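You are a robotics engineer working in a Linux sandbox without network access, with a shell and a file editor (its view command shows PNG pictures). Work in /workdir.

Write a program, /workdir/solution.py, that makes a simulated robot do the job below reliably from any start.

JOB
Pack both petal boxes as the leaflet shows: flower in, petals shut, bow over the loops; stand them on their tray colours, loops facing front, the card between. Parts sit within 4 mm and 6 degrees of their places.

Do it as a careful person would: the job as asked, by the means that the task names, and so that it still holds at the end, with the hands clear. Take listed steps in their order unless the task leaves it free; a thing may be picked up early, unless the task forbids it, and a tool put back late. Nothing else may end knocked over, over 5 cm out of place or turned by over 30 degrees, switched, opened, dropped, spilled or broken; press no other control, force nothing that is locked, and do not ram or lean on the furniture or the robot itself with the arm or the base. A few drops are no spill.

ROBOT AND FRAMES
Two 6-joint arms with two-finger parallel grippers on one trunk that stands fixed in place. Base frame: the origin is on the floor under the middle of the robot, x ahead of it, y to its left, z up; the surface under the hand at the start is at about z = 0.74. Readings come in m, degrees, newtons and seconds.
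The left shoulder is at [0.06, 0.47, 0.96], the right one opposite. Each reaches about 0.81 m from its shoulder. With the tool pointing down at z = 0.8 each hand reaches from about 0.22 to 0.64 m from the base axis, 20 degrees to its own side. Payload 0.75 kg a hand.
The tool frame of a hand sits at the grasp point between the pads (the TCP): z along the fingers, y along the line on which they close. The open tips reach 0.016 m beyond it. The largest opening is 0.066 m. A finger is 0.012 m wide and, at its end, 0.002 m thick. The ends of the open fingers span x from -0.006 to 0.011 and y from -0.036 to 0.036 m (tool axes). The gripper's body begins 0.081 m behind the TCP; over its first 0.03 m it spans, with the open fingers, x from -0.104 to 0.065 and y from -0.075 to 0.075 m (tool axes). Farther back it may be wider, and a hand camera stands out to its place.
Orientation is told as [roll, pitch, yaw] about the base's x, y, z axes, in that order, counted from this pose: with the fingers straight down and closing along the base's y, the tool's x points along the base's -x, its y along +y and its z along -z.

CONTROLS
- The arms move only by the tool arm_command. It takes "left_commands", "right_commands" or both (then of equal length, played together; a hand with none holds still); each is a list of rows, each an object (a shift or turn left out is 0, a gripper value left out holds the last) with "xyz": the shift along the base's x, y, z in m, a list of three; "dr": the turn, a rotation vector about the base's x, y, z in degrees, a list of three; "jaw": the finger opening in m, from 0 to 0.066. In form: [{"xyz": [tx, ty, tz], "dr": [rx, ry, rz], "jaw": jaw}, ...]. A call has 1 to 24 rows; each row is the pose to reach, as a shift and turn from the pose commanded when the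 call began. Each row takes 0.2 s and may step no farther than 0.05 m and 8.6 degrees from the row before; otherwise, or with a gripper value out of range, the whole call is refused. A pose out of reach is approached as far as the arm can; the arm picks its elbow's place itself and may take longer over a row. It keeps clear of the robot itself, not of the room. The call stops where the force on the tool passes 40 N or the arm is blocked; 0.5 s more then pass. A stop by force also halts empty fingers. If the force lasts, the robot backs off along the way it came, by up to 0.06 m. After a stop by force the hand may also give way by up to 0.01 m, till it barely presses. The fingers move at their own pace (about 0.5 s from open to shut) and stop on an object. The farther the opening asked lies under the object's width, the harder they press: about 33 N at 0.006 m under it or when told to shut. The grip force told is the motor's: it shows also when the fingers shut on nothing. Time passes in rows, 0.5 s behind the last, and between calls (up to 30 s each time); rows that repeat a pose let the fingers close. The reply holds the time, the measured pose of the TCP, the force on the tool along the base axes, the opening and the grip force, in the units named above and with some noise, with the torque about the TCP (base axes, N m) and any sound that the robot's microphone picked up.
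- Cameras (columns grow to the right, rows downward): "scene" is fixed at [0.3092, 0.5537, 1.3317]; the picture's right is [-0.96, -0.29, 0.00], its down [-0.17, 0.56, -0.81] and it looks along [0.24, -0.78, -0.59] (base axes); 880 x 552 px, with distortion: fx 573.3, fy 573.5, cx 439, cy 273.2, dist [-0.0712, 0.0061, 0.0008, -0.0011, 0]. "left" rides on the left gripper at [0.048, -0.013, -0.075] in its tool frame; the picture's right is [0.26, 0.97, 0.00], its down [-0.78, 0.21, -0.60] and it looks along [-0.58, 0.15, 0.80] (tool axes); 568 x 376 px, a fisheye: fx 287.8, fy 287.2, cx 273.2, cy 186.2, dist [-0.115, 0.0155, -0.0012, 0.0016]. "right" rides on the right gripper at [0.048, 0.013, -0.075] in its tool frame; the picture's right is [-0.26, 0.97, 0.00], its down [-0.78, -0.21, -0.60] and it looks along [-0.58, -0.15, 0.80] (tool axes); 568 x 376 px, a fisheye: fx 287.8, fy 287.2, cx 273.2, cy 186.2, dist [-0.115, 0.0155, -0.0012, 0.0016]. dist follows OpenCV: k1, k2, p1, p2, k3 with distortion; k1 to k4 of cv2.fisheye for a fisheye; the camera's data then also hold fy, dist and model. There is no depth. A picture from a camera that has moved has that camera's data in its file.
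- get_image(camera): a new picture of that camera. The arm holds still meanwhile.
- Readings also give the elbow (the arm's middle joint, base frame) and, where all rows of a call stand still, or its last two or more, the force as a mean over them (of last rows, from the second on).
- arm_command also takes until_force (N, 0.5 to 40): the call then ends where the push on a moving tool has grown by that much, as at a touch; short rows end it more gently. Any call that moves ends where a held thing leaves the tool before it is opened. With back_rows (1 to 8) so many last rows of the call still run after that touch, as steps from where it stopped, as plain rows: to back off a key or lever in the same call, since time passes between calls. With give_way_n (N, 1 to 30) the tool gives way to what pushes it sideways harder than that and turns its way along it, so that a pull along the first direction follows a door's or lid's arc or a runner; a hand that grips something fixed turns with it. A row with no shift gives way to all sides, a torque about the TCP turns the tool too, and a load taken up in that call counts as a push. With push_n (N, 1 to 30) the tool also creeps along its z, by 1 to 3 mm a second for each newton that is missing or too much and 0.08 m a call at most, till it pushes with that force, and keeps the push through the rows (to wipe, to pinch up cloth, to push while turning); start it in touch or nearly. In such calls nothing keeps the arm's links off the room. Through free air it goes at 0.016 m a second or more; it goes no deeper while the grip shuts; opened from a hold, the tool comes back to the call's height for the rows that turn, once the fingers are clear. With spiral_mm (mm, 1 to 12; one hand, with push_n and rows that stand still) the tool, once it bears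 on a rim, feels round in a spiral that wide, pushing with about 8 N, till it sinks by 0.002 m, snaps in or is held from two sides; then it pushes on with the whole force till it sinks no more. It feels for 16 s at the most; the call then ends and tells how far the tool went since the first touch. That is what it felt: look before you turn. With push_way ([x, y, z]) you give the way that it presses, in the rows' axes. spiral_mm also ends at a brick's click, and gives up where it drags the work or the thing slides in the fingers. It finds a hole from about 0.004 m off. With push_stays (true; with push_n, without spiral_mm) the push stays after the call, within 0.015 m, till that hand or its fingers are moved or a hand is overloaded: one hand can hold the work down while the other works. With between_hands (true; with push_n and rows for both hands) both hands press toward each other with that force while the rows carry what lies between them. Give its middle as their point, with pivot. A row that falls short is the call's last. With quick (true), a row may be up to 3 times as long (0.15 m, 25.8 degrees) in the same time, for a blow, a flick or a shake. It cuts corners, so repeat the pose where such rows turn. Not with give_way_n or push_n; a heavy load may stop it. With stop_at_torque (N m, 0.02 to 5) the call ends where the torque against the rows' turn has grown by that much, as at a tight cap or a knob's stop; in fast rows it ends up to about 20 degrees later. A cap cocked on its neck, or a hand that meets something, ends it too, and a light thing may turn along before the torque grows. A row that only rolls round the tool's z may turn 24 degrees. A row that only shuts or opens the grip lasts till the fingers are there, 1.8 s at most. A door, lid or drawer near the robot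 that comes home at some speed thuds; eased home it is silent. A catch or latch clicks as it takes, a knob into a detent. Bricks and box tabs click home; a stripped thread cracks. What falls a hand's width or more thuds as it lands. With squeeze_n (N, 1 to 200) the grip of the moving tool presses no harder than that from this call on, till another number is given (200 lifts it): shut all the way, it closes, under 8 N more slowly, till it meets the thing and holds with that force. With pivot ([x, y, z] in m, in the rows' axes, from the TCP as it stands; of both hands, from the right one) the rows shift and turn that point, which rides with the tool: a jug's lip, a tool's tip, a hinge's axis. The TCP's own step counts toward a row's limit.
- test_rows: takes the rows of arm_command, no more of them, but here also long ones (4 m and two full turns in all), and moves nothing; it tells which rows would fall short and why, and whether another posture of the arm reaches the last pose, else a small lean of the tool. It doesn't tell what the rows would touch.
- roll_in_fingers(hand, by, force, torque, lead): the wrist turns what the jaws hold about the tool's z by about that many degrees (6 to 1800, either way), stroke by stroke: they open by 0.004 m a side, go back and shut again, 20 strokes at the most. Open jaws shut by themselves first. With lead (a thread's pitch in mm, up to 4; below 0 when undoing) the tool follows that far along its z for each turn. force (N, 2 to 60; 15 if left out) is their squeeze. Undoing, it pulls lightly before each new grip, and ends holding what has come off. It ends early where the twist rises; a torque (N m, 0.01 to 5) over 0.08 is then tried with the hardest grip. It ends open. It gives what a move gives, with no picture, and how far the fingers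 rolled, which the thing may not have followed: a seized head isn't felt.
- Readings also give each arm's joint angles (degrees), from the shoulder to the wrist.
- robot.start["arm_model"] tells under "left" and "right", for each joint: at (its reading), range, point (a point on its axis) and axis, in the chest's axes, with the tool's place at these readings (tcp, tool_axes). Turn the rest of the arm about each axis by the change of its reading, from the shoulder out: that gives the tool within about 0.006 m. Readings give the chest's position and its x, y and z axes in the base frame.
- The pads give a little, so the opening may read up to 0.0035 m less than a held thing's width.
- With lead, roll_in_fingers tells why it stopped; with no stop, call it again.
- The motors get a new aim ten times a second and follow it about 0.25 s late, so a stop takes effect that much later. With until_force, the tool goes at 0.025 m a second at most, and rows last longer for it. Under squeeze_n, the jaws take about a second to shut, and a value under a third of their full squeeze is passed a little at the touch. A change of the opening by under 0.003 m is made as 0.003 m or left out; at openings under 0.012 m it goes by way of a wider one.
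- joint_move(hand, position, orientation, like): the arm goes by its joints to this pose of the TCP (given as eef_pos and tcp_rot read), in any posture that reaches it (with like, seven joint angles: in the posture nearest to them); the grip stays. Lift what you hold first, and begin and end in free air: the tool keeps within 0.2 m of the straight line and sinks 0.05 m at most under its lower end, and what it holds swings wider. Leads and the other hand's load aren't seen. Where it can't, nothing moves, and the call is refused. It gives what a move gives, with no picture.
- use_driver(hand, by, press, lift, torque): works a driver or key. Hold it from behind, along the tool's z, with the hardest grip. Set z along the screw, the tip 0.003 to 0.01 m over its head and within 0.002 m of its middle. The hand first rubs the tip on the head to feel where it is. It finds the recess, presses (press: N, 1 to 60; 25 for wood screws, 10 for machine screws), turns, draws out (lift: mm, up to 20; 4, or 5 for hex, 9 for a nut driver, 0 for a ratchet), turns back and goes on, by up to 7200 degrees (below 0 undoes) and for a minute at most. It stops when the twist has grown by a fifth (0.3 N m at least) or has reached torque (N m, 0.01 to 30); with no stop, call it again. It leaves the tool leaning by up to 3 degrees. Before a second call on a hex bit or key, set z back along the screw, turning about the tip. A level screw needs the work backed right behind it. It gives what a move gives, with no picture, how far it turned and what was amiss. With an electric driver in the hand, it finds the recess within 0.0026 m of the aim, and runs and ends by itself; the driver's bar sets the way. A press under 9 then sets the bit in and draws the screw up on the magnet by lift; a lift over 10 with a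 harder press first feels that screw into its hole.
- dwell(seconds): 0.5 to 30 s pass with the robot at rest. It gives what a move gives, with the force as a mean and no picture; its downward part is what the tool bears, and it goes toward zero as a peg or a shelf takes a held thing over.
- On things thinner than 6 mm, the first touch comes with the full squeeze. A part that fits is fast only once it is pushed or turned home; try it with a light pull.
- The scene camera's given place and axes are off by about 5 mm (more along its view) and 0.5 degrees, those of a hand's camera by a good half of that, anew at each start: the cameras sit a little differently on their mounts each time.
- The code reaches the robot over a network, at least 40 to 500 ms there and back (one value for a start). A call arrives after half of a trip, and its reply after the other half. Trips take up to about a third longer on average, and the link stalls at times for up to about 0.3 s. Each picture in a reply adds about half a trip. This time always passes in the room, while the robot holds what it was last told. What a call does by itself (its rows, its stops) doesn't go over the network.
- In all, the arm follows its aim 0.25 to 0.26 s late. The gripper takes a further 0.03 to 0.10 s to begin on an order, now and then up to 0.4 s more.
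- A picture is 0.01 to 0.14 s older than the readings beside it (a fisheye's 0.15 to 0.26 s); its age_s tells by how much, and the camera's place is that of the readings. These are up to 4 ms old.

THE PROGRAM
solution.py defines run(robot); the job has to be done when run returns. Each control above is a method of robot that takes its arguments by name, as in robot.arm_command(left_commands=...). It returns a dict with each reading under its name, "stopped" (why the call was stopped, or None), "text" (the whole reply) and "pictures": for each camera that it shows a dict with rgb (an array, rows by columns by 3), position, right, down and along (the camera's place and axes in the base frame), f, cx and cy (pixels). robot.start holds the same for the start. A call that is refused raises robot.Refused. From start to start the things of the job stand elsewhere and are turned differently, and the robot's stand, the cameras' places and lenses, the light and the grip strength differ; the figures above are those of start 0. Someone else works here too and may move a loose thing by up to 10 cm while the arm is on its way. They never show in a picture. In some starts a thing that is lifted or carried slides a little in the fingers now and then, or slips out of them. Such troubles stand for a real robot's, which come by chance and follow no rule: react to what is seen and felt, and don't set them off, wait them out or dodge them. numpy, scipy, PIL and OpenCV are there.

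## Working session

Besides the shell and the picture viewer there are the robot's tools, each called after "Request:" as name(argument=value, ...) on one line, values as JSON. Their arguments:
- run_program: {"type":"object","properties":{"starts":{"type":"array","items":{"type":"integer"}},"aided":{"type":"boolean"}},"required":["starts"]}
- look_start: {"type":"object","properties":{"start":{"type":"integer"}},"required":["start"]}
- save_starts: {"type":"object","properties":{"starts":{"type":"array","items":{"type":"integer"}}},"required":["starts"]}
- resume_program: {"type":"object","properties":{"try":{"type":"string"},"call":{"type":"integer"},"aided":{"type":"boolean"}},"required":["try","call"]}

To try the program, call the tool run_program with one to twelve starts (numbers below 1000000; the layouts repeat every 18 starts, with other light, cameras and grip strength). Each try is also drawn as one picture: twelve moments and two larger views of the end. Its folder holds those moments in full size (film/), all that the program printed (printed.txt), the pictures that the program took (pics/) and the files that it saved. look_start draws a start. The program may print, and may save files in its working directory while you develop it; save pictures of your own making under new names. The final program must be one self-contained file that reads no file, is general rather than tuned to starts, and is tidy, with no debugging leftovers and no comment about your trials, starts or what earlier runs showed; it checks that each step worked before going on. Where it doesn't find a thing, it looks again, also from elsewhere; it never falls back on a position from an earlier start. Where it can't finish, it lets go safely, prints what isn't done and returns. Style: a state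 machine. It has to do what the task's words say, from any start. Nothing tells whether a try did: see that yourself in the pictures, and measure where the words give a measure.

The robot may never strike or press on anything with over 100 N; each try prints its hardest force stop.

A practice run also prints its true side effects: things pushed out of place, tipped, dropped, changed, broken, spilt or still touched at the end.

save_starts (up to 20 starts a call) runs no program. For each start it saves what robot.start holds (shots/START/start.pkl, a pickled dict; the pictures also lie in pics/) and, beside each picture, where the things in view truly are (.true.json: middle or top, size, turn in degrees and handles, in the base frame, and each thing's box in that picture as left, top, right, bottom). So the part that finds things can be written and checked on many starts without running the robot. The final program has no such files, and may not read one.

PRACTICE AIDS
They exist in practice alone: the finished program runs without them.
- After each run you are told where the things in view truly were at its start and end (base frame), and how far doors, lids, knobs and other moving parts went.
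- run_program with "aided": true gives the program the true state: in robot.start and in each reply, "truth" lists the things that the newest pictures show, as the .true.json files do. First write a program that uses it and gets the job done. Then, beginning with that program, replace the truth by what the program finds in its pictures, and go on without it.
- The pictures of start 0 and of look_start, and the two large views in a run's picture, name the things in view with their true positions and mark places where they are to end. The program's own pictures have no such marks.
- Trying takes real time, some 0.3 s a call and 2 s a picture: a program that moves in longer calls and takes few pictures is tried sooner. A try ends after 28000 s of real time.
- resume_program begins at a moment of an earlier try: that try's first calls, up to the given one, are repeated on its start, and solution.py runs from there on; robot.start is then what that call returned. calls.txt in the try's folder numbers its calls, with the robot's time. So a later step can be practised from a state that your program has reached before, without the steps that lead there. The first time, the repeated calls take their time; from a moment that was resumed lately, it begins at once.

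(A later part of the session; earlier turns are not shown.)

Request:
resume_program(try="runs/052_start114", call=231, aided=true)

```text
start 114: the program ran to its end; ended at 582 s after 63 calls; force stops 0; side effects: none; picture: runs/056_start114/film.png
truly, at the start (base frame, m): wooden favour tray middle [0.538, -0.063, 0.749], turned -84.0 degrees; green favour box middle [0.378, 0.114, 0.74], turned -67.0 degrees; yellow wax rose middle [0.419, -0.038, 0.755], turned -23.0 degrees; ribbon bow middle [0.328, 0.003, 0.746], turned -176.0 degrees; pink favour box middle [0.31, -0.083, 0.74], turned -105.0 degrees; purple wax peony middle [0.429, -0.343, 0.75], turned 62.0 degrees; ribbon bow middle [0.529, -0.287, 0.746], turned -4.0 degrees; greeting card middle [0.622, -0.273, 0.773], turned -97.0 degrees; green box back loop petal middle [0.4, 0.062, 0.757], turned to 72.1 degrees (shut 0.0, open 70.0); green box right petal middle [0.332, 0.094, 0.752], turned to 72.2 degrees (shut 0.0, open 70.0); pink box front loop petal middle [0.324, -0.028, 0.757], turned to 72.1 degrees (shut 0.0, open 70.0); green box front loop petal middle [0.355, 0.166, 0.757], turned to 72.1 degrees (shut 0.0, open 70.0); green box left petal middle [0.424, 0.134, 0.752], turned to 72.2 degrees (shut 0.0, open 70.0); pink box right petal middle [0.261, -0.07, 0.752], turned to 72.2 degrees (shut 0.0, open 70.0); pink box left petal middle [0.358, -0.096, 0.752], turned to 72.2 degrees (shut 0.0, open 70.0); pink box back loop petal middle [0.295, -0.138, 0.757], turned to 72.1 degrees (shut 0.0, open 70.0)
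truly, at the end (base frame, m): wooden favour tray middle [0.333, 0.002, 0.749], turned -90.0 degrees; green favour box middle [0.332, 0.091, 0.746], turned -90.0 degrees; yellow wax rose middle [0.332, 0.091, 0.762], turned 19.0 degrees; ribbon bow middle [0.39, 0.403, 0.746], turned -176.0 degrees; pink favour box middle [0.334, -0.087, 0.749], turned -90.0 degrees; purple wax peony middle [0.333, -0.089, 0.76], turned 31.0 degrees; ribbon bow middle [0.529, -0.287, 0.746], turned -4.0 degrees; greeting card middle [0.622, -0.273, 0.773], turned -97.0 degrees; pink box back loop petal middle [0.334, -0.12, 0.782], turned to 21.1 degrees (shut 0.0, open 70.0); pink box front loop petal middle [0.334, -0.059, 0.783], turned to 11.8 degrees (shut 0.0, open 70.0); pink box left petal middle [0.365, -0.087, 0.774], turned to 14.0 degrees (shut 0.0, open 70.0); pink box right petal middle [0.298, -0.087, 0.773], turned to 27.1 degrees (shut 0.0, open 70.0); green box back loop petal middle [0.332, 0.068, 0.78], turned to 3.2 degrees (shut 0.0, open 70.0); green box left petal middle [0.364, 0.091, 0.771], turned to 18.5 degrees (shut 0.0, open 70.0); green box right petal middle [0.302, 0.091, 0.772], turned to 11.7 degrees (shut 0.0, open 70.0); brass finial middle [0.289, 0.53, 0.755], turned -90.0 degrees
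truly, parts that move: green box back loop petal turns from 0 (shut) to 70 (open) degrees: 72.1 at the start, 3.2 to 72.1 on the way, 3.2 at the end; green box right petal turns from 0 (shut) to 70 (open) degrees: 72.2 at the start, 11.7 to 72.2 on the way, 11.7 at the end; pink box front loop petal turns from 0 (shut) to 70 (open) degrees: 72.1 at the start, 11.8 to 72.1 on the way, 11.8 at the end; green box front loop petal turns from 0 (shut) to 70 (open) degrees: 72.1 at the start, 17.4 to 72.1 on the way, 17.5 at the end; green box left petal turns from 0 (shut) to 70 (open) degrees: 72.2 at the start, 18.4 to 72.2 on the way, 18.5 at the end; pink box right petal turns from 0 (shut) to 70 (open) degrees: 72.2 at the start, 26 to 79.1 on the way, 27.1 at the end; pink box left petal turns from 0 (shut) to 70 (open) degrees: 72.2 at the start, 14 to 72.2 on the way, 14 at the end; pink box back loop petal turns from 0 (shut) to 70 (open) degrees: 72.1 at the start, 21.1 to 72.1 on the way, 21.1 at the end
```

```bash
cd /workdir; cat $(ls -d runs/*_start114 | tail -1)/notes.txt | grep -v '^  c[0-9]' | cut -c1-330
```

```text
P 0.0135 b(2,0,16) f-b(-1,-1,11) move [-0.2  1.3] > b(1,1,13) f-b(-1,-2,10) [26.0, 27.1, 48.8, 42.5] F2 [0.7 0.3 1.3] 
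   end b(1,1,14) f-b(-1,-2,11) [49.3, 46.2, 56.9, 52.0] F-2 est [-0.7 -1.2] tips 119
P 0.0125 b(1,1,14) f-b(-1,-2,11) move [1.1 1. ] > b(1,1,10) f-b(-2,-2,11) [22.3, 19.5, 29.0, 23.5] F2 [ 0.6 -0.4 -0.1] 
   end b(1,1,10) f-b(-2,-2,11) [22.2, 19.1, 28.8, 23.5] F-3 est [-0.9 -0.9] tips 71
P 0.0115 b(1,1,10) f-b(-2,-2,11) move [0.9 0.9] > b(1,1,10) f-b(-1,-2,10) [17.5, 13.1, 26.4, 22.2] F2 [ 0.5 -0.8  0.1] 
   end b(1,1,10) f-b(-1,-2,10) [17.7, 12.9, 26.2, 22.4] F-3 est [-1.  -1.1] tips 65
P 0.0105 b(1,1,10) f-b(-1,-2,10) move [1.  1.1] > b(1,1,9) f-b(-1,-2,11) [16.6, 14.0, 26.0, 21.3] F4 [0.6 0.2 0.9] 
   end b(1,1,10) f-b(-1,-2,10) [17.2, 13.3, 26.4, 21.9] F-4 est [-0.9 -1.1] tips 64
P 0.0095 b(1,1,10) f-b(-1,-2,10) move [0.9 1.1] > b(1,1,9) f-b(-1,-2,11) [16.2, 13.5, 26.6, 21.7] F4 [ 0.4 -0.2  1.6] 
   end b(1,1,9) f-b(-1,-2,11) [16.2, 13.5, 27.1, 21.4] F-4 est [-0.9 -0.8] tips 64
P 0.0085 b(1,1,9) f-b(-1,-2,11) move [0.9 0.8] > b(1,1,9) f-b(-1,-2,11) [14.6, 13.5, 27.2, 21.7] F8 [0.3 0.3 2.4] 
   end b(1,1,9) f-b(-1,-2,11) [14.0, 11.8, 27.1, 21.1] F-4 est [-0.9 -1. ] tips 63
```

```bash
cd /workdir; ls; ls src dev tmp | head -150; wc -l src/*; cat mk.sh
```

```text
dev
mk.sh
old
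pics
runs
shots
solution.py
src
start0
tmp
dev:
all.py
e1.py
e15.py
e16.py
e17.py
e19.py
e2.py
e20.py
e21.py
e22.py
e23.py
e24.py
e25.py
e26.py
e27.py
e28.py
e29.py
e3.py
e30.py
e31.py
e32.py
e34.py
e35.py
e36.py
e37.py
e38.py
e39.py
e4.py
e40.py
e41.py
e42.py
e43.py
e44.py
e45.py
e48.py
e5.py
e50.py
e51.py
e6.py
e7.py
e8.py
e9.py
fitbox.py
geo.py
k.py
kin.py
lib.py
sheet.py
sum.sh
vis.py
w.py
x.py

src:
a_core.py
b_vision.py
c_moves.py
d_job.py
e_run.py

tmp:
D.pkl
G.pkl
a1.py
a2.py
a3.py
a4.py
a5.py
a6.py
a7.py
b1.py
boxz.npy
c1.py
camtruth.py
ct_49_112.pkl
ct_49_113.pkl
ct_49_114.pkl
ct_49_115.pkl
ct_49_116.pkl
ct_49_122.pkl
e1.py
ed.py
edit.py
edit1.py
edit2.py
edit3.py
f1.py
f2.py
f3.py
f4.py
g1.py
g2.py
g3.py
g4.py
g5.py
h2.py
h3.py
h4.py
h5.py
held.py
k1.py
lay.pkl
lay.py
leaf.png
o.pkl
o1
p1.py
p2.py
p3.py
p4.py
plot.py
poses.pkl
pre.py
q.py
r1.py
s.png
s1.png
scenes0.png
scenes1.png
scenes2.png
src_0815
src_0930
src_1015
t.py
t1.py
t2.py
t3.py
t4.py
t5.py
tr.py
u1.py
u2.py
u3.py
u4.py
u5.py
u6.py
u7.py
v.py
v1.py
v2.py
v3.py
z.py
   308 src/a_core.py
   727 src/b_vision.py
   370 src/c_moves.py
   633 src/d_job.py
    84 src/e_run.py
  2122 total
#!/bin/bash
# ./mk.sh dev/eN.py -> experiment ; ./mk.sh -> final
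cd /workdir
if [ -n "$1" ]; then cat src/*.py dev/x.py "$@" > solution.py; else cat src/*.py > solution.py; fi
python3 -c "import ast;ast.parse(open('solution.py').read())"
```

```bash
cd /workdir; cat src/d_job.py
```

```text
# ---------------------------------------------------------------- the job

FLOWER_OF = {"green": "rose", "pink": "peony"}
BENCH = np.array([0.33, 0.0, TABLE])     # here both hands can point straight down into the tray
RESTING = 0.016                          # height of an open box's floor as it rests on a pocket's rim
ABOVE, PINCH, BOW_SEAT = 0.105, 0.022, 0.058     # heights over a box's floor: fingers to look and to pinch, the bow
ROCKING = [0.001, 0.001, 0.0005, 1, 0.5, 0.5, 4, 4, 4, 4]        # how much it may have shifted there since it was seen
WEDGED, OVERTWIST = 4.0, 6.0             # a box's twist when it is wedged in its pocket; how much farther the soft wrist is sent
PLAY = 9.7                               # what both side petals of a wedged box gape together
NEARLY_SHUT, SHUT = 7.0, 5.6             # the most that a side petal may gape during the work, and at its end


def from_rectangle(points, where, half):
    """The level distances of points from a rectangle in a frame."""
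    return np.linalg.norm(np.maximum(np.abs((points - where[0]) @ where[1])[:, :2] - half, 0), axis=1)


def side_profile(angle):
    """Distances from the box's middle, and heights, along a side petal."""
    origin, axes = petal_frame(0, angle)
    return (origin + SIDE_EDGE @ axes.T).T[::2]


def petal_tips(box):
    return [side_profile(angle)[0, -1] for angle in box[[7, 9]]]


def pocket_under(box):
    """The middle of the floor of the pocket against whose walls a box's petals lean."""
    out = (POCKET_RIM - POCKET_FLOOR) * np.sin(np.radians(box[6:]))
    return np.r_[box[:2], TABLE + POCKET_FLOOR] + Rz(box[3]) @ np.r_[out[:2] - out[2:], 0] / 2


def nearest(goals, to):
    return min(goals, key=lambda goal: np.abs(goal[1][1] - to[1]).sum())[1]


class Packer(Hands):
    """The steps of the job; each checks its own outcome and raises Trouble where it is amiss."""

    def __init__(self, robot):
        super().__init__(robot)
        self.robot = robot
        self.tray_fetched = False
        self.bows = {}              # the bow that sits on each box
        self.wedged = False         # whether the pockets keep the boxes shut
        self.surveys = 0

    # ------------------------------------------------------------ looking

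    def missing(self, names=THINGS):
        return [name for name in names if self.eyes.sightings[name] < 2]

    def take_in(self, view):
        for name in THINGS:
            if name in self.eyes.loose:
                self.eyes.sight(view, name)
        if self.eyes.sightings["card"] and "card" in self.eyes.loose:
            card = self.world["card"]
            self.holder = np.r_[card[:2], TABLE], Rz(card[3])

    def wake(self):
        start = self.robot.start["pictures"]
        for hand in SIDE:
            self.eyes.view(hand, start[hand])
        self.take_in(self.eyes.view("scene", start["scene"]))
        for hand in SIDE:
            self.arms.jump(hand, postures(hand, *raised(self.rest_pose(hand), 0.025))[0])

    def survey(self):
        """Look over the table, each time from other places; after the first time only until nothing is missing."""
        self.take_in(self.eyes.view("scene"))
        lower, aside = 0.03 * (self.surveys % 3), 20 * (self.surveys % 2)
        for hand, side in SIDE.items():
            for x, y, yaw, tilt in ((0.26, 0.12, 15, 0), (0.38, 0.15, 60, 15), (0.5, 0.28, -15, 0), (0.52, 0.36, 105, 0)):
                if self.missing() or not self.surveys:
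                    self.travel(hand, at_tip([x, -y * side, TABLE + 0.26 - lower], pointing((yaw - aside) * side, tilt)))
                    self.take_in(self.eyes.view(hand))
        self.surveys += 1
        if self.missing(THINGS if self.tray_fetched else ("green box", "pink box", "tray", "card")):
            raise Trouble("not found: " + ", ".join(self.missing()))

    # ------------------------------------------------------------ making room

    def bench(self):
        """The tray's frame while it is worked on."""
        return BENCH, Rz(90 * np.sign(wrap(self.world["tray"][3])))

    def lane(self, start, end):
        """Frames along which the tray slides clear of the card's holder."""
        holder = placed(HOLDER, *self.holder)[1]
        lanes = []
        for corner in ((start[0] + end[0]) / 2, np.r_[start[0][0], end[0][1:]], np.r_[end[0][0], start[0][1:]]):
            middle = corner, turn(turn_of(end[1] @ start[1].T) / 2) @ start[1]
            frames = [start] + between(start, middle, 0.012, 2) + between(middle, end, 0.012, 2)
            lanes.append((min(0.015, *(from_rectangle(holder, where, TRAY_HALF).min() for where in frames)), frames))
        return max(lanes, key=lambda lane: lane[0])[1]

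    def room_left(self, points):
        """How far points stay from the places that the tray and the open boxes on it need."""
        lane = [] if self.tray_fetched else self.lane(frame(self.world["tray"]), self.bench())[::2]
        return np.min([from_rectangle(points, self.bench(), half) for half in ((0.19, 0.04), (0.14, 0.075))]
                      + [from_rectangle(points, where, TRAY_HALF) for where in lane], 0)

    def pocket(self, colour, z=0.0):
        p, R = frame(self.world["tray"])
        return p + R @ [POCKET_AT[colour], 0, z]

    def side_of(self, colour):
        """1 where this colour's pocket lies to the left on the bench, -1 to the right."""
        return np.sign(self.bench()[1][1, 0] * POCKET_AT[colour])

    def bow_of(self, colour):
        spare = [name for name in BOWS if name not in self.bows.values()]
        return self.bows.get(colour) or max(spare, key=lambda name: self.world[name][1] * self.side_of(colour))

    def free_spots(self, name, toward, in_lane=False):
        """Goals on the table for a thing, the cheaper the nearer to a point."""
        kind, now = kind_of(name), self.world[name]
        others = cKDTree(self.obstacles(name)[:, :2])
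        own = self.points(name, lying(name)[0])[::7]
        middles = np.array([[x, y, TABLE] for x in np.arange(0.25, 0.56, 0.025) for y in np.arange(-0.425, 0.43, 0.025)])
        away = np.linalg.norm(middles[:, :2] - toward, axis=1)
        goals = []
        for yaw in range(0, 180, 45 if kind == "box" else 180):
            outlines = (middles[:, None] + own @ Rz(yaw).T) * [1, 1, 0]
            apart = others.query(outlines[..., :2])[0].min(1)
            free = (apart > 0.018) & (np.abs(outlines[..., 1]).max(1) < 0.465) & (outlines[..., 0].min(1) > STAND_FRONT + 0.008)
            if in_lane:
                free &= away < np.linalg.norm(now[:2] - toward) - 0.05
            else:
                free &= self.room_left(outlines.reshape(-1, 3)).reshape(len(middles), -1).min(1) > 0.024
            costs = 12 * away + 60 * np.maximum(0, 0.045 - apart)
            turns = (yaw, yaw + 180) if kind == "box" else now[3] + np.arange(0, 360, 45)
            goals += [(cost, (middle, Rz(a))) for cost, middle in zip(costs[free], middles[free]) for a in turns]
        return goals

    def set_aside(self, name, goals, *hosts):
        transfer = self.reach_for(name, goals, *hosts)
        self.close_on(name, transfer)
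        self.carry(transfer.goal)
        self.go(transfer.hand, raised(self.pose_for(transfer.goal), 0.001), step=0.01)
        self.let_go([0.005, 0.005, 0.0003, 4, 0.2, 0.2, 4])
        self.lay_flat(name)
        if not self.look(transfer.hand, name):
            self.eyes.fallen.add(name)
            self.eyes.lose(name)
            raise Trouble(f"the {name} is not where it was put")

    def lay_flat(self, name):
        """Believe a thing to lie on the table, about where it is thought to be."""
        values, spread = lying(name)
        values[[0, 1, 3]], spread[:2] = self.world[name][[0, 1, 3]], 0.006
        self.world.put(name, values, spread * np.r_[1, 1, 1, 0.5, 1, 1, [2] * (len(values) - 6)])
        self.eyes.loose.add(name)
        self.eyes.fallen.discard(name)

    def ways_to_clear(self, blocking, bays):
        """Moves that make way, as (thing, goals, the most it may cost), the most useful first."""
        boxes = [name for name in blocking if kind_of(name) == "box"]
        small = [name for name in bays if kind_of(name) != "box" and self.eyes.sightings[name]]
        for name in boxes:
            yield name, self.free_spots(name, bays[name]), 6
        for box in boxes:
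            for name in small:
                if np.linalg.norm(self.world[name][:2] - bays[box]) < 0.11:
                    yield name, [goal for goal in self.free_spots(name, bays[box] * 1.3)
                                 if np.linalg.norm(goal[1][0][:2] - bays[box]) > 0.135], 12
            yield box, self.free_spots(box, bays[box], in_lane=True), 12
        for name in blocking:
            yield name, self.free_spots(name, bays[name]), np.inf

    def bay(self, colour):
        """About where things wait for the arm that packs this box."""
        return np.array([0.3, 0.3 * self.side_of(colour)])

    def bays(self):
        return {name: self.bay(colour) for colour, flower in FLOWER_OF.items()
                for name in (colour + " box", flower, self.bow_of(colour)) if name in self.eyes.loose}

    def blocking(self):
        """The things that lie on the table in the tray's way."""
        tray = frame(self.world["tray"])
        return [name for name in THINGS if name in self.bays() and self.eyes.sightings[name]
                and from_rectangle(self.world[name][None, :3], tray, TRAY_HALF)[0] > 0 and self.room_left(self.points(name)).min() < 0.012]

    def on_bench(self):
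        p, R = frame(self.world["tray"])
        return np.linalg.norm(p - BENCH) < 0.02 and abs(turn_of(R @ self.bench()[1].T)[2]) < 8

    def clear(self):
        """Move the things that lie in the tray's way."""
        if all(colour + " box" in self.eyes.loose for colour in POCKET_AT):
            self.tray_fetched = self.on_bench()
        for _ in range(14):
            for name, goals, limit in self.ways_to_clear(self.blocking(), self.bays()):
                transfer = self.plan(name, goals)
                if transfer and transfer.cost < limit:
                    self.set_aside(name, goals)
                    break
            else:
                break
        if self.blocking():
            raise Trouble("cannot clear away: " + ", ".join(self.blocking()))
        if self.missing():
            raise Trouble("not found: " + ", ".join(self.missing()))

    def fetch_tray(self):
        """Open the fingers into the corners of a pocket and slide the tray to the bench."""
        if self.tray_fetched:
            return
        self.take_in(self.eyes.view("scene"))
        transfer = self.reach_for("tray", [(0, self.bench())])
        if self.blocking():
            raise Trouble("in the tray's way: " + ", ".join(self.blocking()))
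        hand, start = transfer.hand, frame(self.world["tray"])
        self.close_on("tray", transfer)
        self.go(hand, *[self.pose_for(where) for where in self.lane(start, transfer.goal)], free=False)
        self.let_go([0.005, 0.005, 0.0003, 3, 0.2, 0.2])
        self.lay_flat("tray")
        if not self.look(hand, "tray"):
            self.eyes.lose("tray")
            raise Trouble("the tray is not where it was slid")
        if not self.on_bench():
            raise Trouble("the tray did not come along")
        self.tray_fetched = True

    # ------------------------------------------------------------ the flowers

    def within_reach(self, name, goals, colour):
        """Hand a thing over by way of the table where no arm takes it to its goal with ease."""
        transfer = self.plan(name, goals, colour + " box")
        if name in self.eyes.loose and (transfer is None or transfer.cost > 7):
            self.set_aside(name, self.free_spots(name, self.bay(colour)), colour + " box")

    def set_out(self, colour):
        """Rest the open box on its pocket, with the loops along the tray."""
        name = colour + " box"

        def goals():
            return [(0, (self.pocket(colour, RESTING), Rz(self.world["tray"][3] + a))) for a in (0, 180)]
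        self.within_reach(name, goals(), colour)
        for _ in range(4):
            transfer = self.reach_for(name, goals())
            hand = transfer.hand
            self.close_on(name, transfer)
            self.carry(transfer.goal)
            before = self.pocket(colour)
            self.look(hand, "tray")
            if np.linalg.norm(self.pocket(colour) - before) > 0.02:
                raise Trouble("the tray has been moved")
            place = self.pose_for(nearest(goals(), transfer.goal))
            self.hover(hand, raised(place, 0.03))
            self.go(hand, raised(place, 0.002), step=0.008)
            self.let_go([0.003, 0.003, 0.0007, 3, 2, 2, 9])
            if name not in self.look(hand, name, "tray"):
                self.eyes.lose(name)
                raise Trouble(f"the {name} is not on its pocket")
            box = self.world[name]
            if (np.linalg.norm((box[:3] - self.pocket(colour))[:2]) < 0.0035 and np.hypot(*box[4:6]) < 5
                    and abs(wrap(box[3] - self.world["tray"][3], 180)) < 4):
                return self.eyes.loose.discard("tray")
        raise Trouble(f"the {name} does not sit square on its pocket")

    def flower(self, colour):
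        """Stand the flower in the middle of the box."""
        name, box = FLOWER_OF[colour], colour + " box"

        def goals():
            return [(0, (self.world[box][:3] + UP * 0.001, Rz(self.world[name][3] + a))) for a in range(0, 360, 30)]
        self.within_reach(name, goals(), colour)
        for _ in range(4):
            transfer = self.reach_for(name, goals(), box)
            hand = transfer.hand
            self.close_on(name, transfer)
            self.carry(transfer.goal)
            self.world.loosen(box, ROCKING)
            self.check_held(box)
            place = self.pose_for((self.world[box][:3] + UP * 0.001, transfer.goal[1]))
            self.hover(hand, raised(place, 0.01))
            self.go(hand, place, step=0.005)
            self.let_go([0.003, 0.003, 0.001, 0.1, 0.1, 0.1])
            self.world.loosen(box, ROCKING)
            if len(self.look(hand, box, name)) < 2:
                raise Trouble(f"the {name} does not show in its box")
            if np.linalg.norm(self.world[name][:2] - self.world[box][:2]) < 0.002:
                return self.packed.add(name)
        raise Trouble(f"the {name} does not stand in the middle of its box")

    # ------------------------------------------------------------ the petals

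    def hand_of(self, colour):
        return "left" if self.side_of(colour) > 0 else "right"

    def faces_front(self, colour):
        return abs(wrap(self.world[colour + " box"][3] - self.world["tray"][3], 180)) > 45

    def twist_of(self, colour):
        """How far a box is from square with its pocket."""
        return wrap(self.world[colour + " box"][3] - self.world["tray"][3], 90)
< truncated lines 303-343 >
...R = self.world[name], self.tool_over(colour) @ Ry(3)
            floor = np.r_[box[:2], TABLE + POCKET_FLOOR] + shift
            top = at_tip(box[:3] + UP * (height + 0.003), R)
            self.arms.jaw(hand, 0)
            self.go(hand, raised(top, 0.007), step=0.012)
            self.hover(hand, top)
            self.press_along(hand, top, at_tip(floor + UP * (height - deeper), R))
            self.go(hand, at_tip(floor + UP * ABOVE, R), (*at_tip(floor + UP * ABOVE, R), OPEN), step=0.012)
            self.expect(name, (floor + UP * 0.002, Rz(box[3])), [0.002, 0.002, 0.0015, 2, 1.5, 1.5, 7], [17] * 4)
            self.see_box(hand, colour)
            if sum(petal_tips(self.world[name])) < OPEN - 0.004:
                return
            shift = np.zeros(3)
        raise Trouble(f"the {name}'s petals stay too wide for the fingers")

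    def both(self, function):
        """For each hand, what a function gives for the colour of its box."""
        return {self.hand_of(colour): function(colour) for colour in POCKET_AT}

    def way_round(self, colour):
        """Waypoints that slide the fingers down the outside of a box's side petals.

        Where these gape widely, the hand leans, and the lower finger first pushes the wider petal in.
        """
        box, R, (radii, heights) = self.world[colour + " box"], self.tool_over(colour), side_profile(9)
        tips, narrowest = petal_tips(box), OPEN if self.wedged else 0.055
        wider = Rz(box[3])[:, 1] * (1 if tips[0] > tips[1] else -1)
        middle, sweep = box[:3] + wider * abs(tips[0] - tips[1]) / 2, max(0, (sum(tips) - OPEN) / 2 + 0.007)
        leant = turn(np.cross(UP, wider) * 11 * (sweep > 0)) @ R
        return [at_tip(middle + wider * sweep * side + UP * z, axes) for side, z, axes in (
            (1, 0.09, leant), (1, 0.078, leant), (1, 0.066, leant), (1, 0.066, leant), (1, 0.055, leant), (1, 0.055, leant),
            (-1, 0.055, leant), (-1, 0.055, leant), (-1, 0.047, R))] + [
            (*at_tip(pocket_under(box) + UP * z, R), np.clip(2 * np.interp(z, heights, radii) + 0.003, narrowest, OPEN))
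            for z in np.arange(0.044, PINCH, -0.004)]

    def straddle(self):
        """Bring each hand's fingers round its box."""
        for colour in sorted(POCKET_AT, key=lambda colour: abs(self.arms[self.hand_of(colour)].pose[0][1])):
            self.over_box(colour, alone=False)
        self.together(self.both(self.way_round), free=False, squeeze_n=5, until_force=15)
        for colour in POCKET_AT:
            box = self.world[colour + " box"]
            self.expect(colour + " box", (pocket_under(box), Rz(box[3])), [0.001] * 3 + [1] * 4, [0] * 4)
        self.centre(0.0008)

    def centre(self, within):
        """Centre the hands on their boxes, and leave their joints without strain."""
        goals = self.both(lambda colour: at_tip(self.world[colour + " box"][:3] + UP * PINCH,
                                                self.tool_over(colour, WEDGED * self.side_of(colour) if self.wedged else None)))
        self.together({hand: [goal, goal] for hand, goal in goals.items()})
        self.arms.settle(goals, within)
        self.arms.relax()

    def pinch(self):
        """Press the side petals shut."""
        grip = GRIPS["shut box"]
        self.arms.jaws(SIDE, 0, squeeze_n=grip.squeeze)
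        for hand in SIDE:
            if not grip.widths[0] < self.arms[hand].width < grip.widths[1]:
                self.wedged = False
                raise Trouble(f"the {hand} hand's grip on its box is {self.arms[hand].width * 1000:.0f} mm wide")

    def wedge(self):
        """Twist the pinched boxes, against each other so that the tray stays, until the pockets' walls shut the loop
        petals and keep all four shut; then ease the fingers off."""
        twists = self.both(lambda colour: OVERTWIST + (0 if self.wedged else WEDGED - self.twist_of(colour) * self.side_of(colour)))
        self.arms.jaws(SIDE, 0, squeeze_n=20)
        self.arms.roll({hand: [angle / 2, angle, angle] for hand, angle in twists.items()})
        self.arms.jaws(SIDE, 0, 2, squeeze_n=1.5)
        self.arms.jaws(SIDE, OPEN, 2)
        self.arms.roll({hand: [-OVERTWIST] * 2 for hand in SIDE})
        self.wedged = True
        for colour in POCKET_AT:
            box = self.world[colour + " box"]
            self.expect(colour + " box", (box[:3], Rz(box[3] + WEDGED * self.side_of(colour) - self.twist_of(colour))), [0.001] * 3 + [1] * 4)

    def side_petals(self, colour):
        """Measure the side petals' angles of a box that stands between its hand's fingers; None where they don't show."""
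        name, view = colour + " box", self.eyes.view(self.hand_of(colour))
        box = gauge(view, self.world.camera(view), colour, self.world[name])
        if box is None:
            return None
        self.expect(name, (np.r_[box[:2], TABLE + POCKET_FLOOR], Rz(box[3])), [0.001, 0.001, 0.0003, 1, 0.2, 0.2, 1], box[6:])
        return box[[7, 9]] if box[7] + box[9] > PLAY - 1 else None      # less than the play: a finger touches one

    def gape(self):
        """The side petals' angles of both boxes, which also tell where the tray has crept."""
        angles = {colour: self.side_petals(colour) for colour in POCKET_AT}
        green, pink = (pocket_under(self.world[colour + " box"]) for colour in POCKET_AT)
        self.expect("tray", (np.r_[(green + pink)[:2] / 2, TABLE], Rz(heading(pink - green))), [0.002, 0.002, 0.0003, 1, 0.2, 0.2])
        return angles

    def off_centre(self, colour):
        box, pose = self.world[colour + " box"], self.arms[self.hand_of(colour)].pose
        return (abs((tip_of(pose) - box[:3]) @ Rz(box[3])[:, 1]) > 0.0015
                or np.linalg.norm(turn_of(pose[1] @ self.tool_over(colour).T)) > 3)

    def toward_wider(self, colour, angles):
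        """A shift that takes a box toward the side petal which gapes more."""
        lopsided = 0 if angles is None else angles[0] - angles[1]
        return Rz(self.world[colour + " box"][3])[:, 1] * np.clip(0.0002 * lopsided, -0.0006, 0.0006)

    def even_out(self, limit):
        """Wedge the straddled boxes anew until no side petal gapes over the limit."""
        unseen = 0
        for cycle in range(12):
            angles = self.gape()
            if any(pair is None for pair in angles.values()):
                unseen += 1
            elif np.max(list(angles.values())) <= limit + 0.03 * cycle:
                return self.rise()
            if unseen > 2:
                raise Trouble("the gaps between the petals do not show")
            if not cycle or any(map(self.off_centre, POCKET_AT)):
                self.centre(0.0004)
            self.arms.shift(self.both(lambda colour: self.toward_wider(colour, angles[colour])))
            self.pinch()
            self.wedge()
        raise Trouble("the petals do not stay shut")

    def rise(self):
        """Draw the open fingers up from round the boxes."""
        self.together({hand: [raised(self.arms[hand].pose, z) for z in np.linspace(0, ABOVE - PINCH, 7)] for hand in SIDE}, squeeze_n=200)

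    def shut(self, limit=NEARLY_SHUT):
        """Press the side petals shut, then the loop petals."""
        self.straddle()
        if not self.wedged:
            self.pinch()
            self.wedge()
        self.even_out(limit)

    def tighten(self):
        self.shut(SHUT)

    # ------------------------------------------------------------ bows, places and card

    def seat_of_bow(self, colour, yaw=0):
        box = self.world[colour + " box"]
        return box[:3] + UP * BOW_SEAT, Rz(box[3] + yaw)

    def slide_in(self, goal, height, deeper, step):
        """Lower the held thing straight into a frame from a height; gives whether it went in, else it is raised again."""
        hand, place = self.holding.hand, self.pose_for(goal)
        width = self.arms[hand].width
        self.go(hand, raised(place, height + 0.007))
        self.hover(hand, raised(place, height))
        self.go(hand, *[raised(place, -deeper)] * 2, step=step, free=False)
        if self.arms[hand].pose[0][2] < place[0][2] + 0.005 and abs(self.arms[hand].width - width) < 0.002:
            return True
        self.go(hand, raised(place, height + 0.007), step=0.01, free=False)
        return False

    def bow(self, colour):
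        """Slide a bow down over both loops."""
        name, box = self.bow_of(colour), colour + " box"

        def goals():
            return [(0, self.seat_of_bow(colour, a)) for a in (0, 180)]
        self.within_reach(name, goals(), colour)
        transfer = self.reach_for(name, goals(), box)
        hand = transfer.hand
        self.close_on(name, transfer)
        self.carry(transfer.goal)
        p, R = self.arms[hand].pose
        for back in (0.03, 0.045, 0.015):
            self.go(hand, (p - back * R[:, 0] * [1, 1, 0], R))
            if self.check_held(box) and self.slide_in(nearest(goals(), transfer.goal), 0.033, 0.002, 0.004):
                break
        else:
            raise Trouble(f"the bow does not slide over the {box}'s loops")
        self.let_go([0.002, 0.002, 0.002, 3, 3, 3])
        if name not in self.look(hand, box, name) or np.linalg.norm(self.world[name][:3] - self.seat_of_bow(colour)[0]) > 0.005:
            raise Trouble(f"the bow does not sit on the {box}")
        self.packed.add(name)
        self.bows[colour] = name

    def turn_box(self, colour):
        """Lift the pinched box out of its pocket and stand it there with the loops facing front."""
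        name, hand = colour + " box", self.hand_of(colour)
        self.hold(hand, name, GRIPS["shut box"])
        floor, yaw = self.world[name][:3], self.world[name][3] - self.twist_of(colour)
        turned = yaw - 90 * self.side_of(colour)
        self.go(hand, *[self.pose_for((floor + UP * z, Rz(a))) for z, a in ((0, yaw), (0.021, yaw), (0.021, yaw), (0.021, turned))],
                step=0.007)
        for _ in range(3):
            self.check_held()
            if self.slide_in((floor, Rz(turned)), 0.019, 0.001, 0.003):
                break
        else:
            raise Trouble(f"the {name} does not go into its pocket")
        self.holding = None
        self.expect(name, (floor, Rz(turned)), [0.002, 0.002, 0.0003, 1.5, 0.2, 0.2, 1], [0, 5, 0, 5])

    def stand(self):
        """Turn one box after the other, while the other hand keeps its box shut and the tray in place."""
        self.straddle()
        if self.wedged:
            self.gape()
            self.centre(0.0004)
        self.pinch()
        self.wedged = False
        for colour in POCKET_AT:
            if not self.faces_front(colour):
                self.turn_box(colour)
        self.arms.relax()
        self.wedge()
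        self.even_out(NEARLY_SHUT)

    def card(self):
        """Stand the card in the tray's slot, turned until its ends touch both walls, which then keep it upright."""
        def goal(turned=0):
            tray, yaw = self.world["tray"], self.world["card"][3]
            return tray[:3] + UP * POCKET_FLOOR, Rz(yaw + wrap(tray[3] - yaw, 180) + turned)
        transfer = self.reach_for("card", [(0, goal())])
        hand = transfer.hand
        self.close_on("card", transfer)
        self.carry(transfer.goal)
        p, R = raised(self.pose_for(transfer.goal), 0.035)
        for back in (0, -0.012, 0.006, -0.006, 0.012, 0):
            self.go(hand, (p - R[:, 1] * HAND_CAMERA[hand][0][1] - back * R[:, 0] * [1, 1, 0], R))
            self.touch_down(TABLE + TRAY_TOP)
            if not self.check_held("tray"):
                continue
            above = raised(self.pose_for(goal()), 0.016)
            self.go(hand, raised(above, 0.007))
            self.hover(hand, above)
            self.feel_down(hand, above, 0.017)
            if self.held_frame()[0][2] < TABLE + POCKET_FLOOR + 0.004:
                break
            self.go(hand, raised(above, 0.007), step=0.01, free=False)
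        else:
            raise Trouble("the card does not go into its slot")
        self.go(hand, *[self.pose_for((self.held_frame()[0], goal(4)[1]))] * 2, free=False)
        self.arms.jaw(hand, 0, 2, squeeze_n=1.5)
        self.let_go([0.002, 0.002, 0.002, 2, 3, 3])

    def card_lean(self):
        """Look along the card from above; gives by how much it leans."""
        hand, (middle, axes) = self.hand_of("pink"), frame(self.world["tray"])
        p, R = at_tip(middle + UP * 0.096, pointing(-90 * SIDE[hand] + wrap(heading(axes[:, 0]) - 90, 180), 0))
        self.travel(hand, (p - R[:, 1] * HAND_CAMERA[hand][0][1], R))
        view, fits = self.eyes.view(hand), []
        for lean in (-8, -4, 0, 4, 8):
            leant = axes @ turn([lean, 0, 0])
            self.expect("card", (middle + UP * POCKET_RIM - leant[:, 2] * (POCKET_RIM - POCKET_FLOOR), leant),
                        [0.002, 0.002, 0.0005, 1.5, 3, 3], [TRAY_TOP - POCKET_FLOOR])
            fits.append(self.world.fit(view, "card", self.world["card"], (12, 8, 5, 3, 3)))
        best = max(fits, key=lambda fit: fit.fitting * fit.in_sight)
        if best.fitting < 0.55 or best.in_sight < 0.5:
            raise Trouble("the card does not stand in its slot")
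        self.eyes.accept("card", best)
        return abs(np.degrees(np.arcsin(frame(self.world["card"])[1][:, 2] @ axes[:, 1])))

    def upright(self):
        """Set the card anew while it leans; gives whether it had to be touched."""
        for touches in range(3):
            if self.card_lean() < 4.8:
                return touches > 0
            self.card()
        raise Trouble("the card does not stay upright")

    # ------------------------------------------------------------ after a trouble

    def put_back(self):
        """Set a thing that is still held down where it was taken; one that has slipped out is to be sought."""
        (hand, name, grip, _), held = self.holding, self.still_held()
        if held and name != "tray":
            self.carry(self.taken_from)
            self.go(hand, self.pose_for(self.taken_from), step=0.005, free=False)
        self.let_go([0.005, 0.005, 0.001, 4, 2, 2, 6])
        if grip is GRIPS["shut box"]:
            self.expect(name, (self.taken_from[0], Rz(self.world[name][3])), [0.003, 0.003, 0.001, 6, 1, 1, 6], [0, 15, 0, 15])
        elif not held:
            self.eyes.lose(name)
        elif self.taken_from[0][2] < TABLE + 0.003:
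            self.lay_flat(name)

    def let_all_go(self):
        """Empty both hands and take them out of the way."""
        if self.holding:
            self.put_back()
        for hand in SIDE:
            if self.arms[hand].width > GRIPS["shut box"].widths[0]:
                self.arms.jaw(hand, OPEN, 2)
            pose = self.arms[hand].pose
            if tip_of(pose)[2] < TABLE + 0.11:
                self.go(hand, drawn_back(pose, TABLE + 0.11 - tip_of(pose)[2]), step=0.012, free=False)
            self.arms.jaw(hand, OPEN, squeeze_n=200)
        for hand in SIDE:
            self.park(hand)
```

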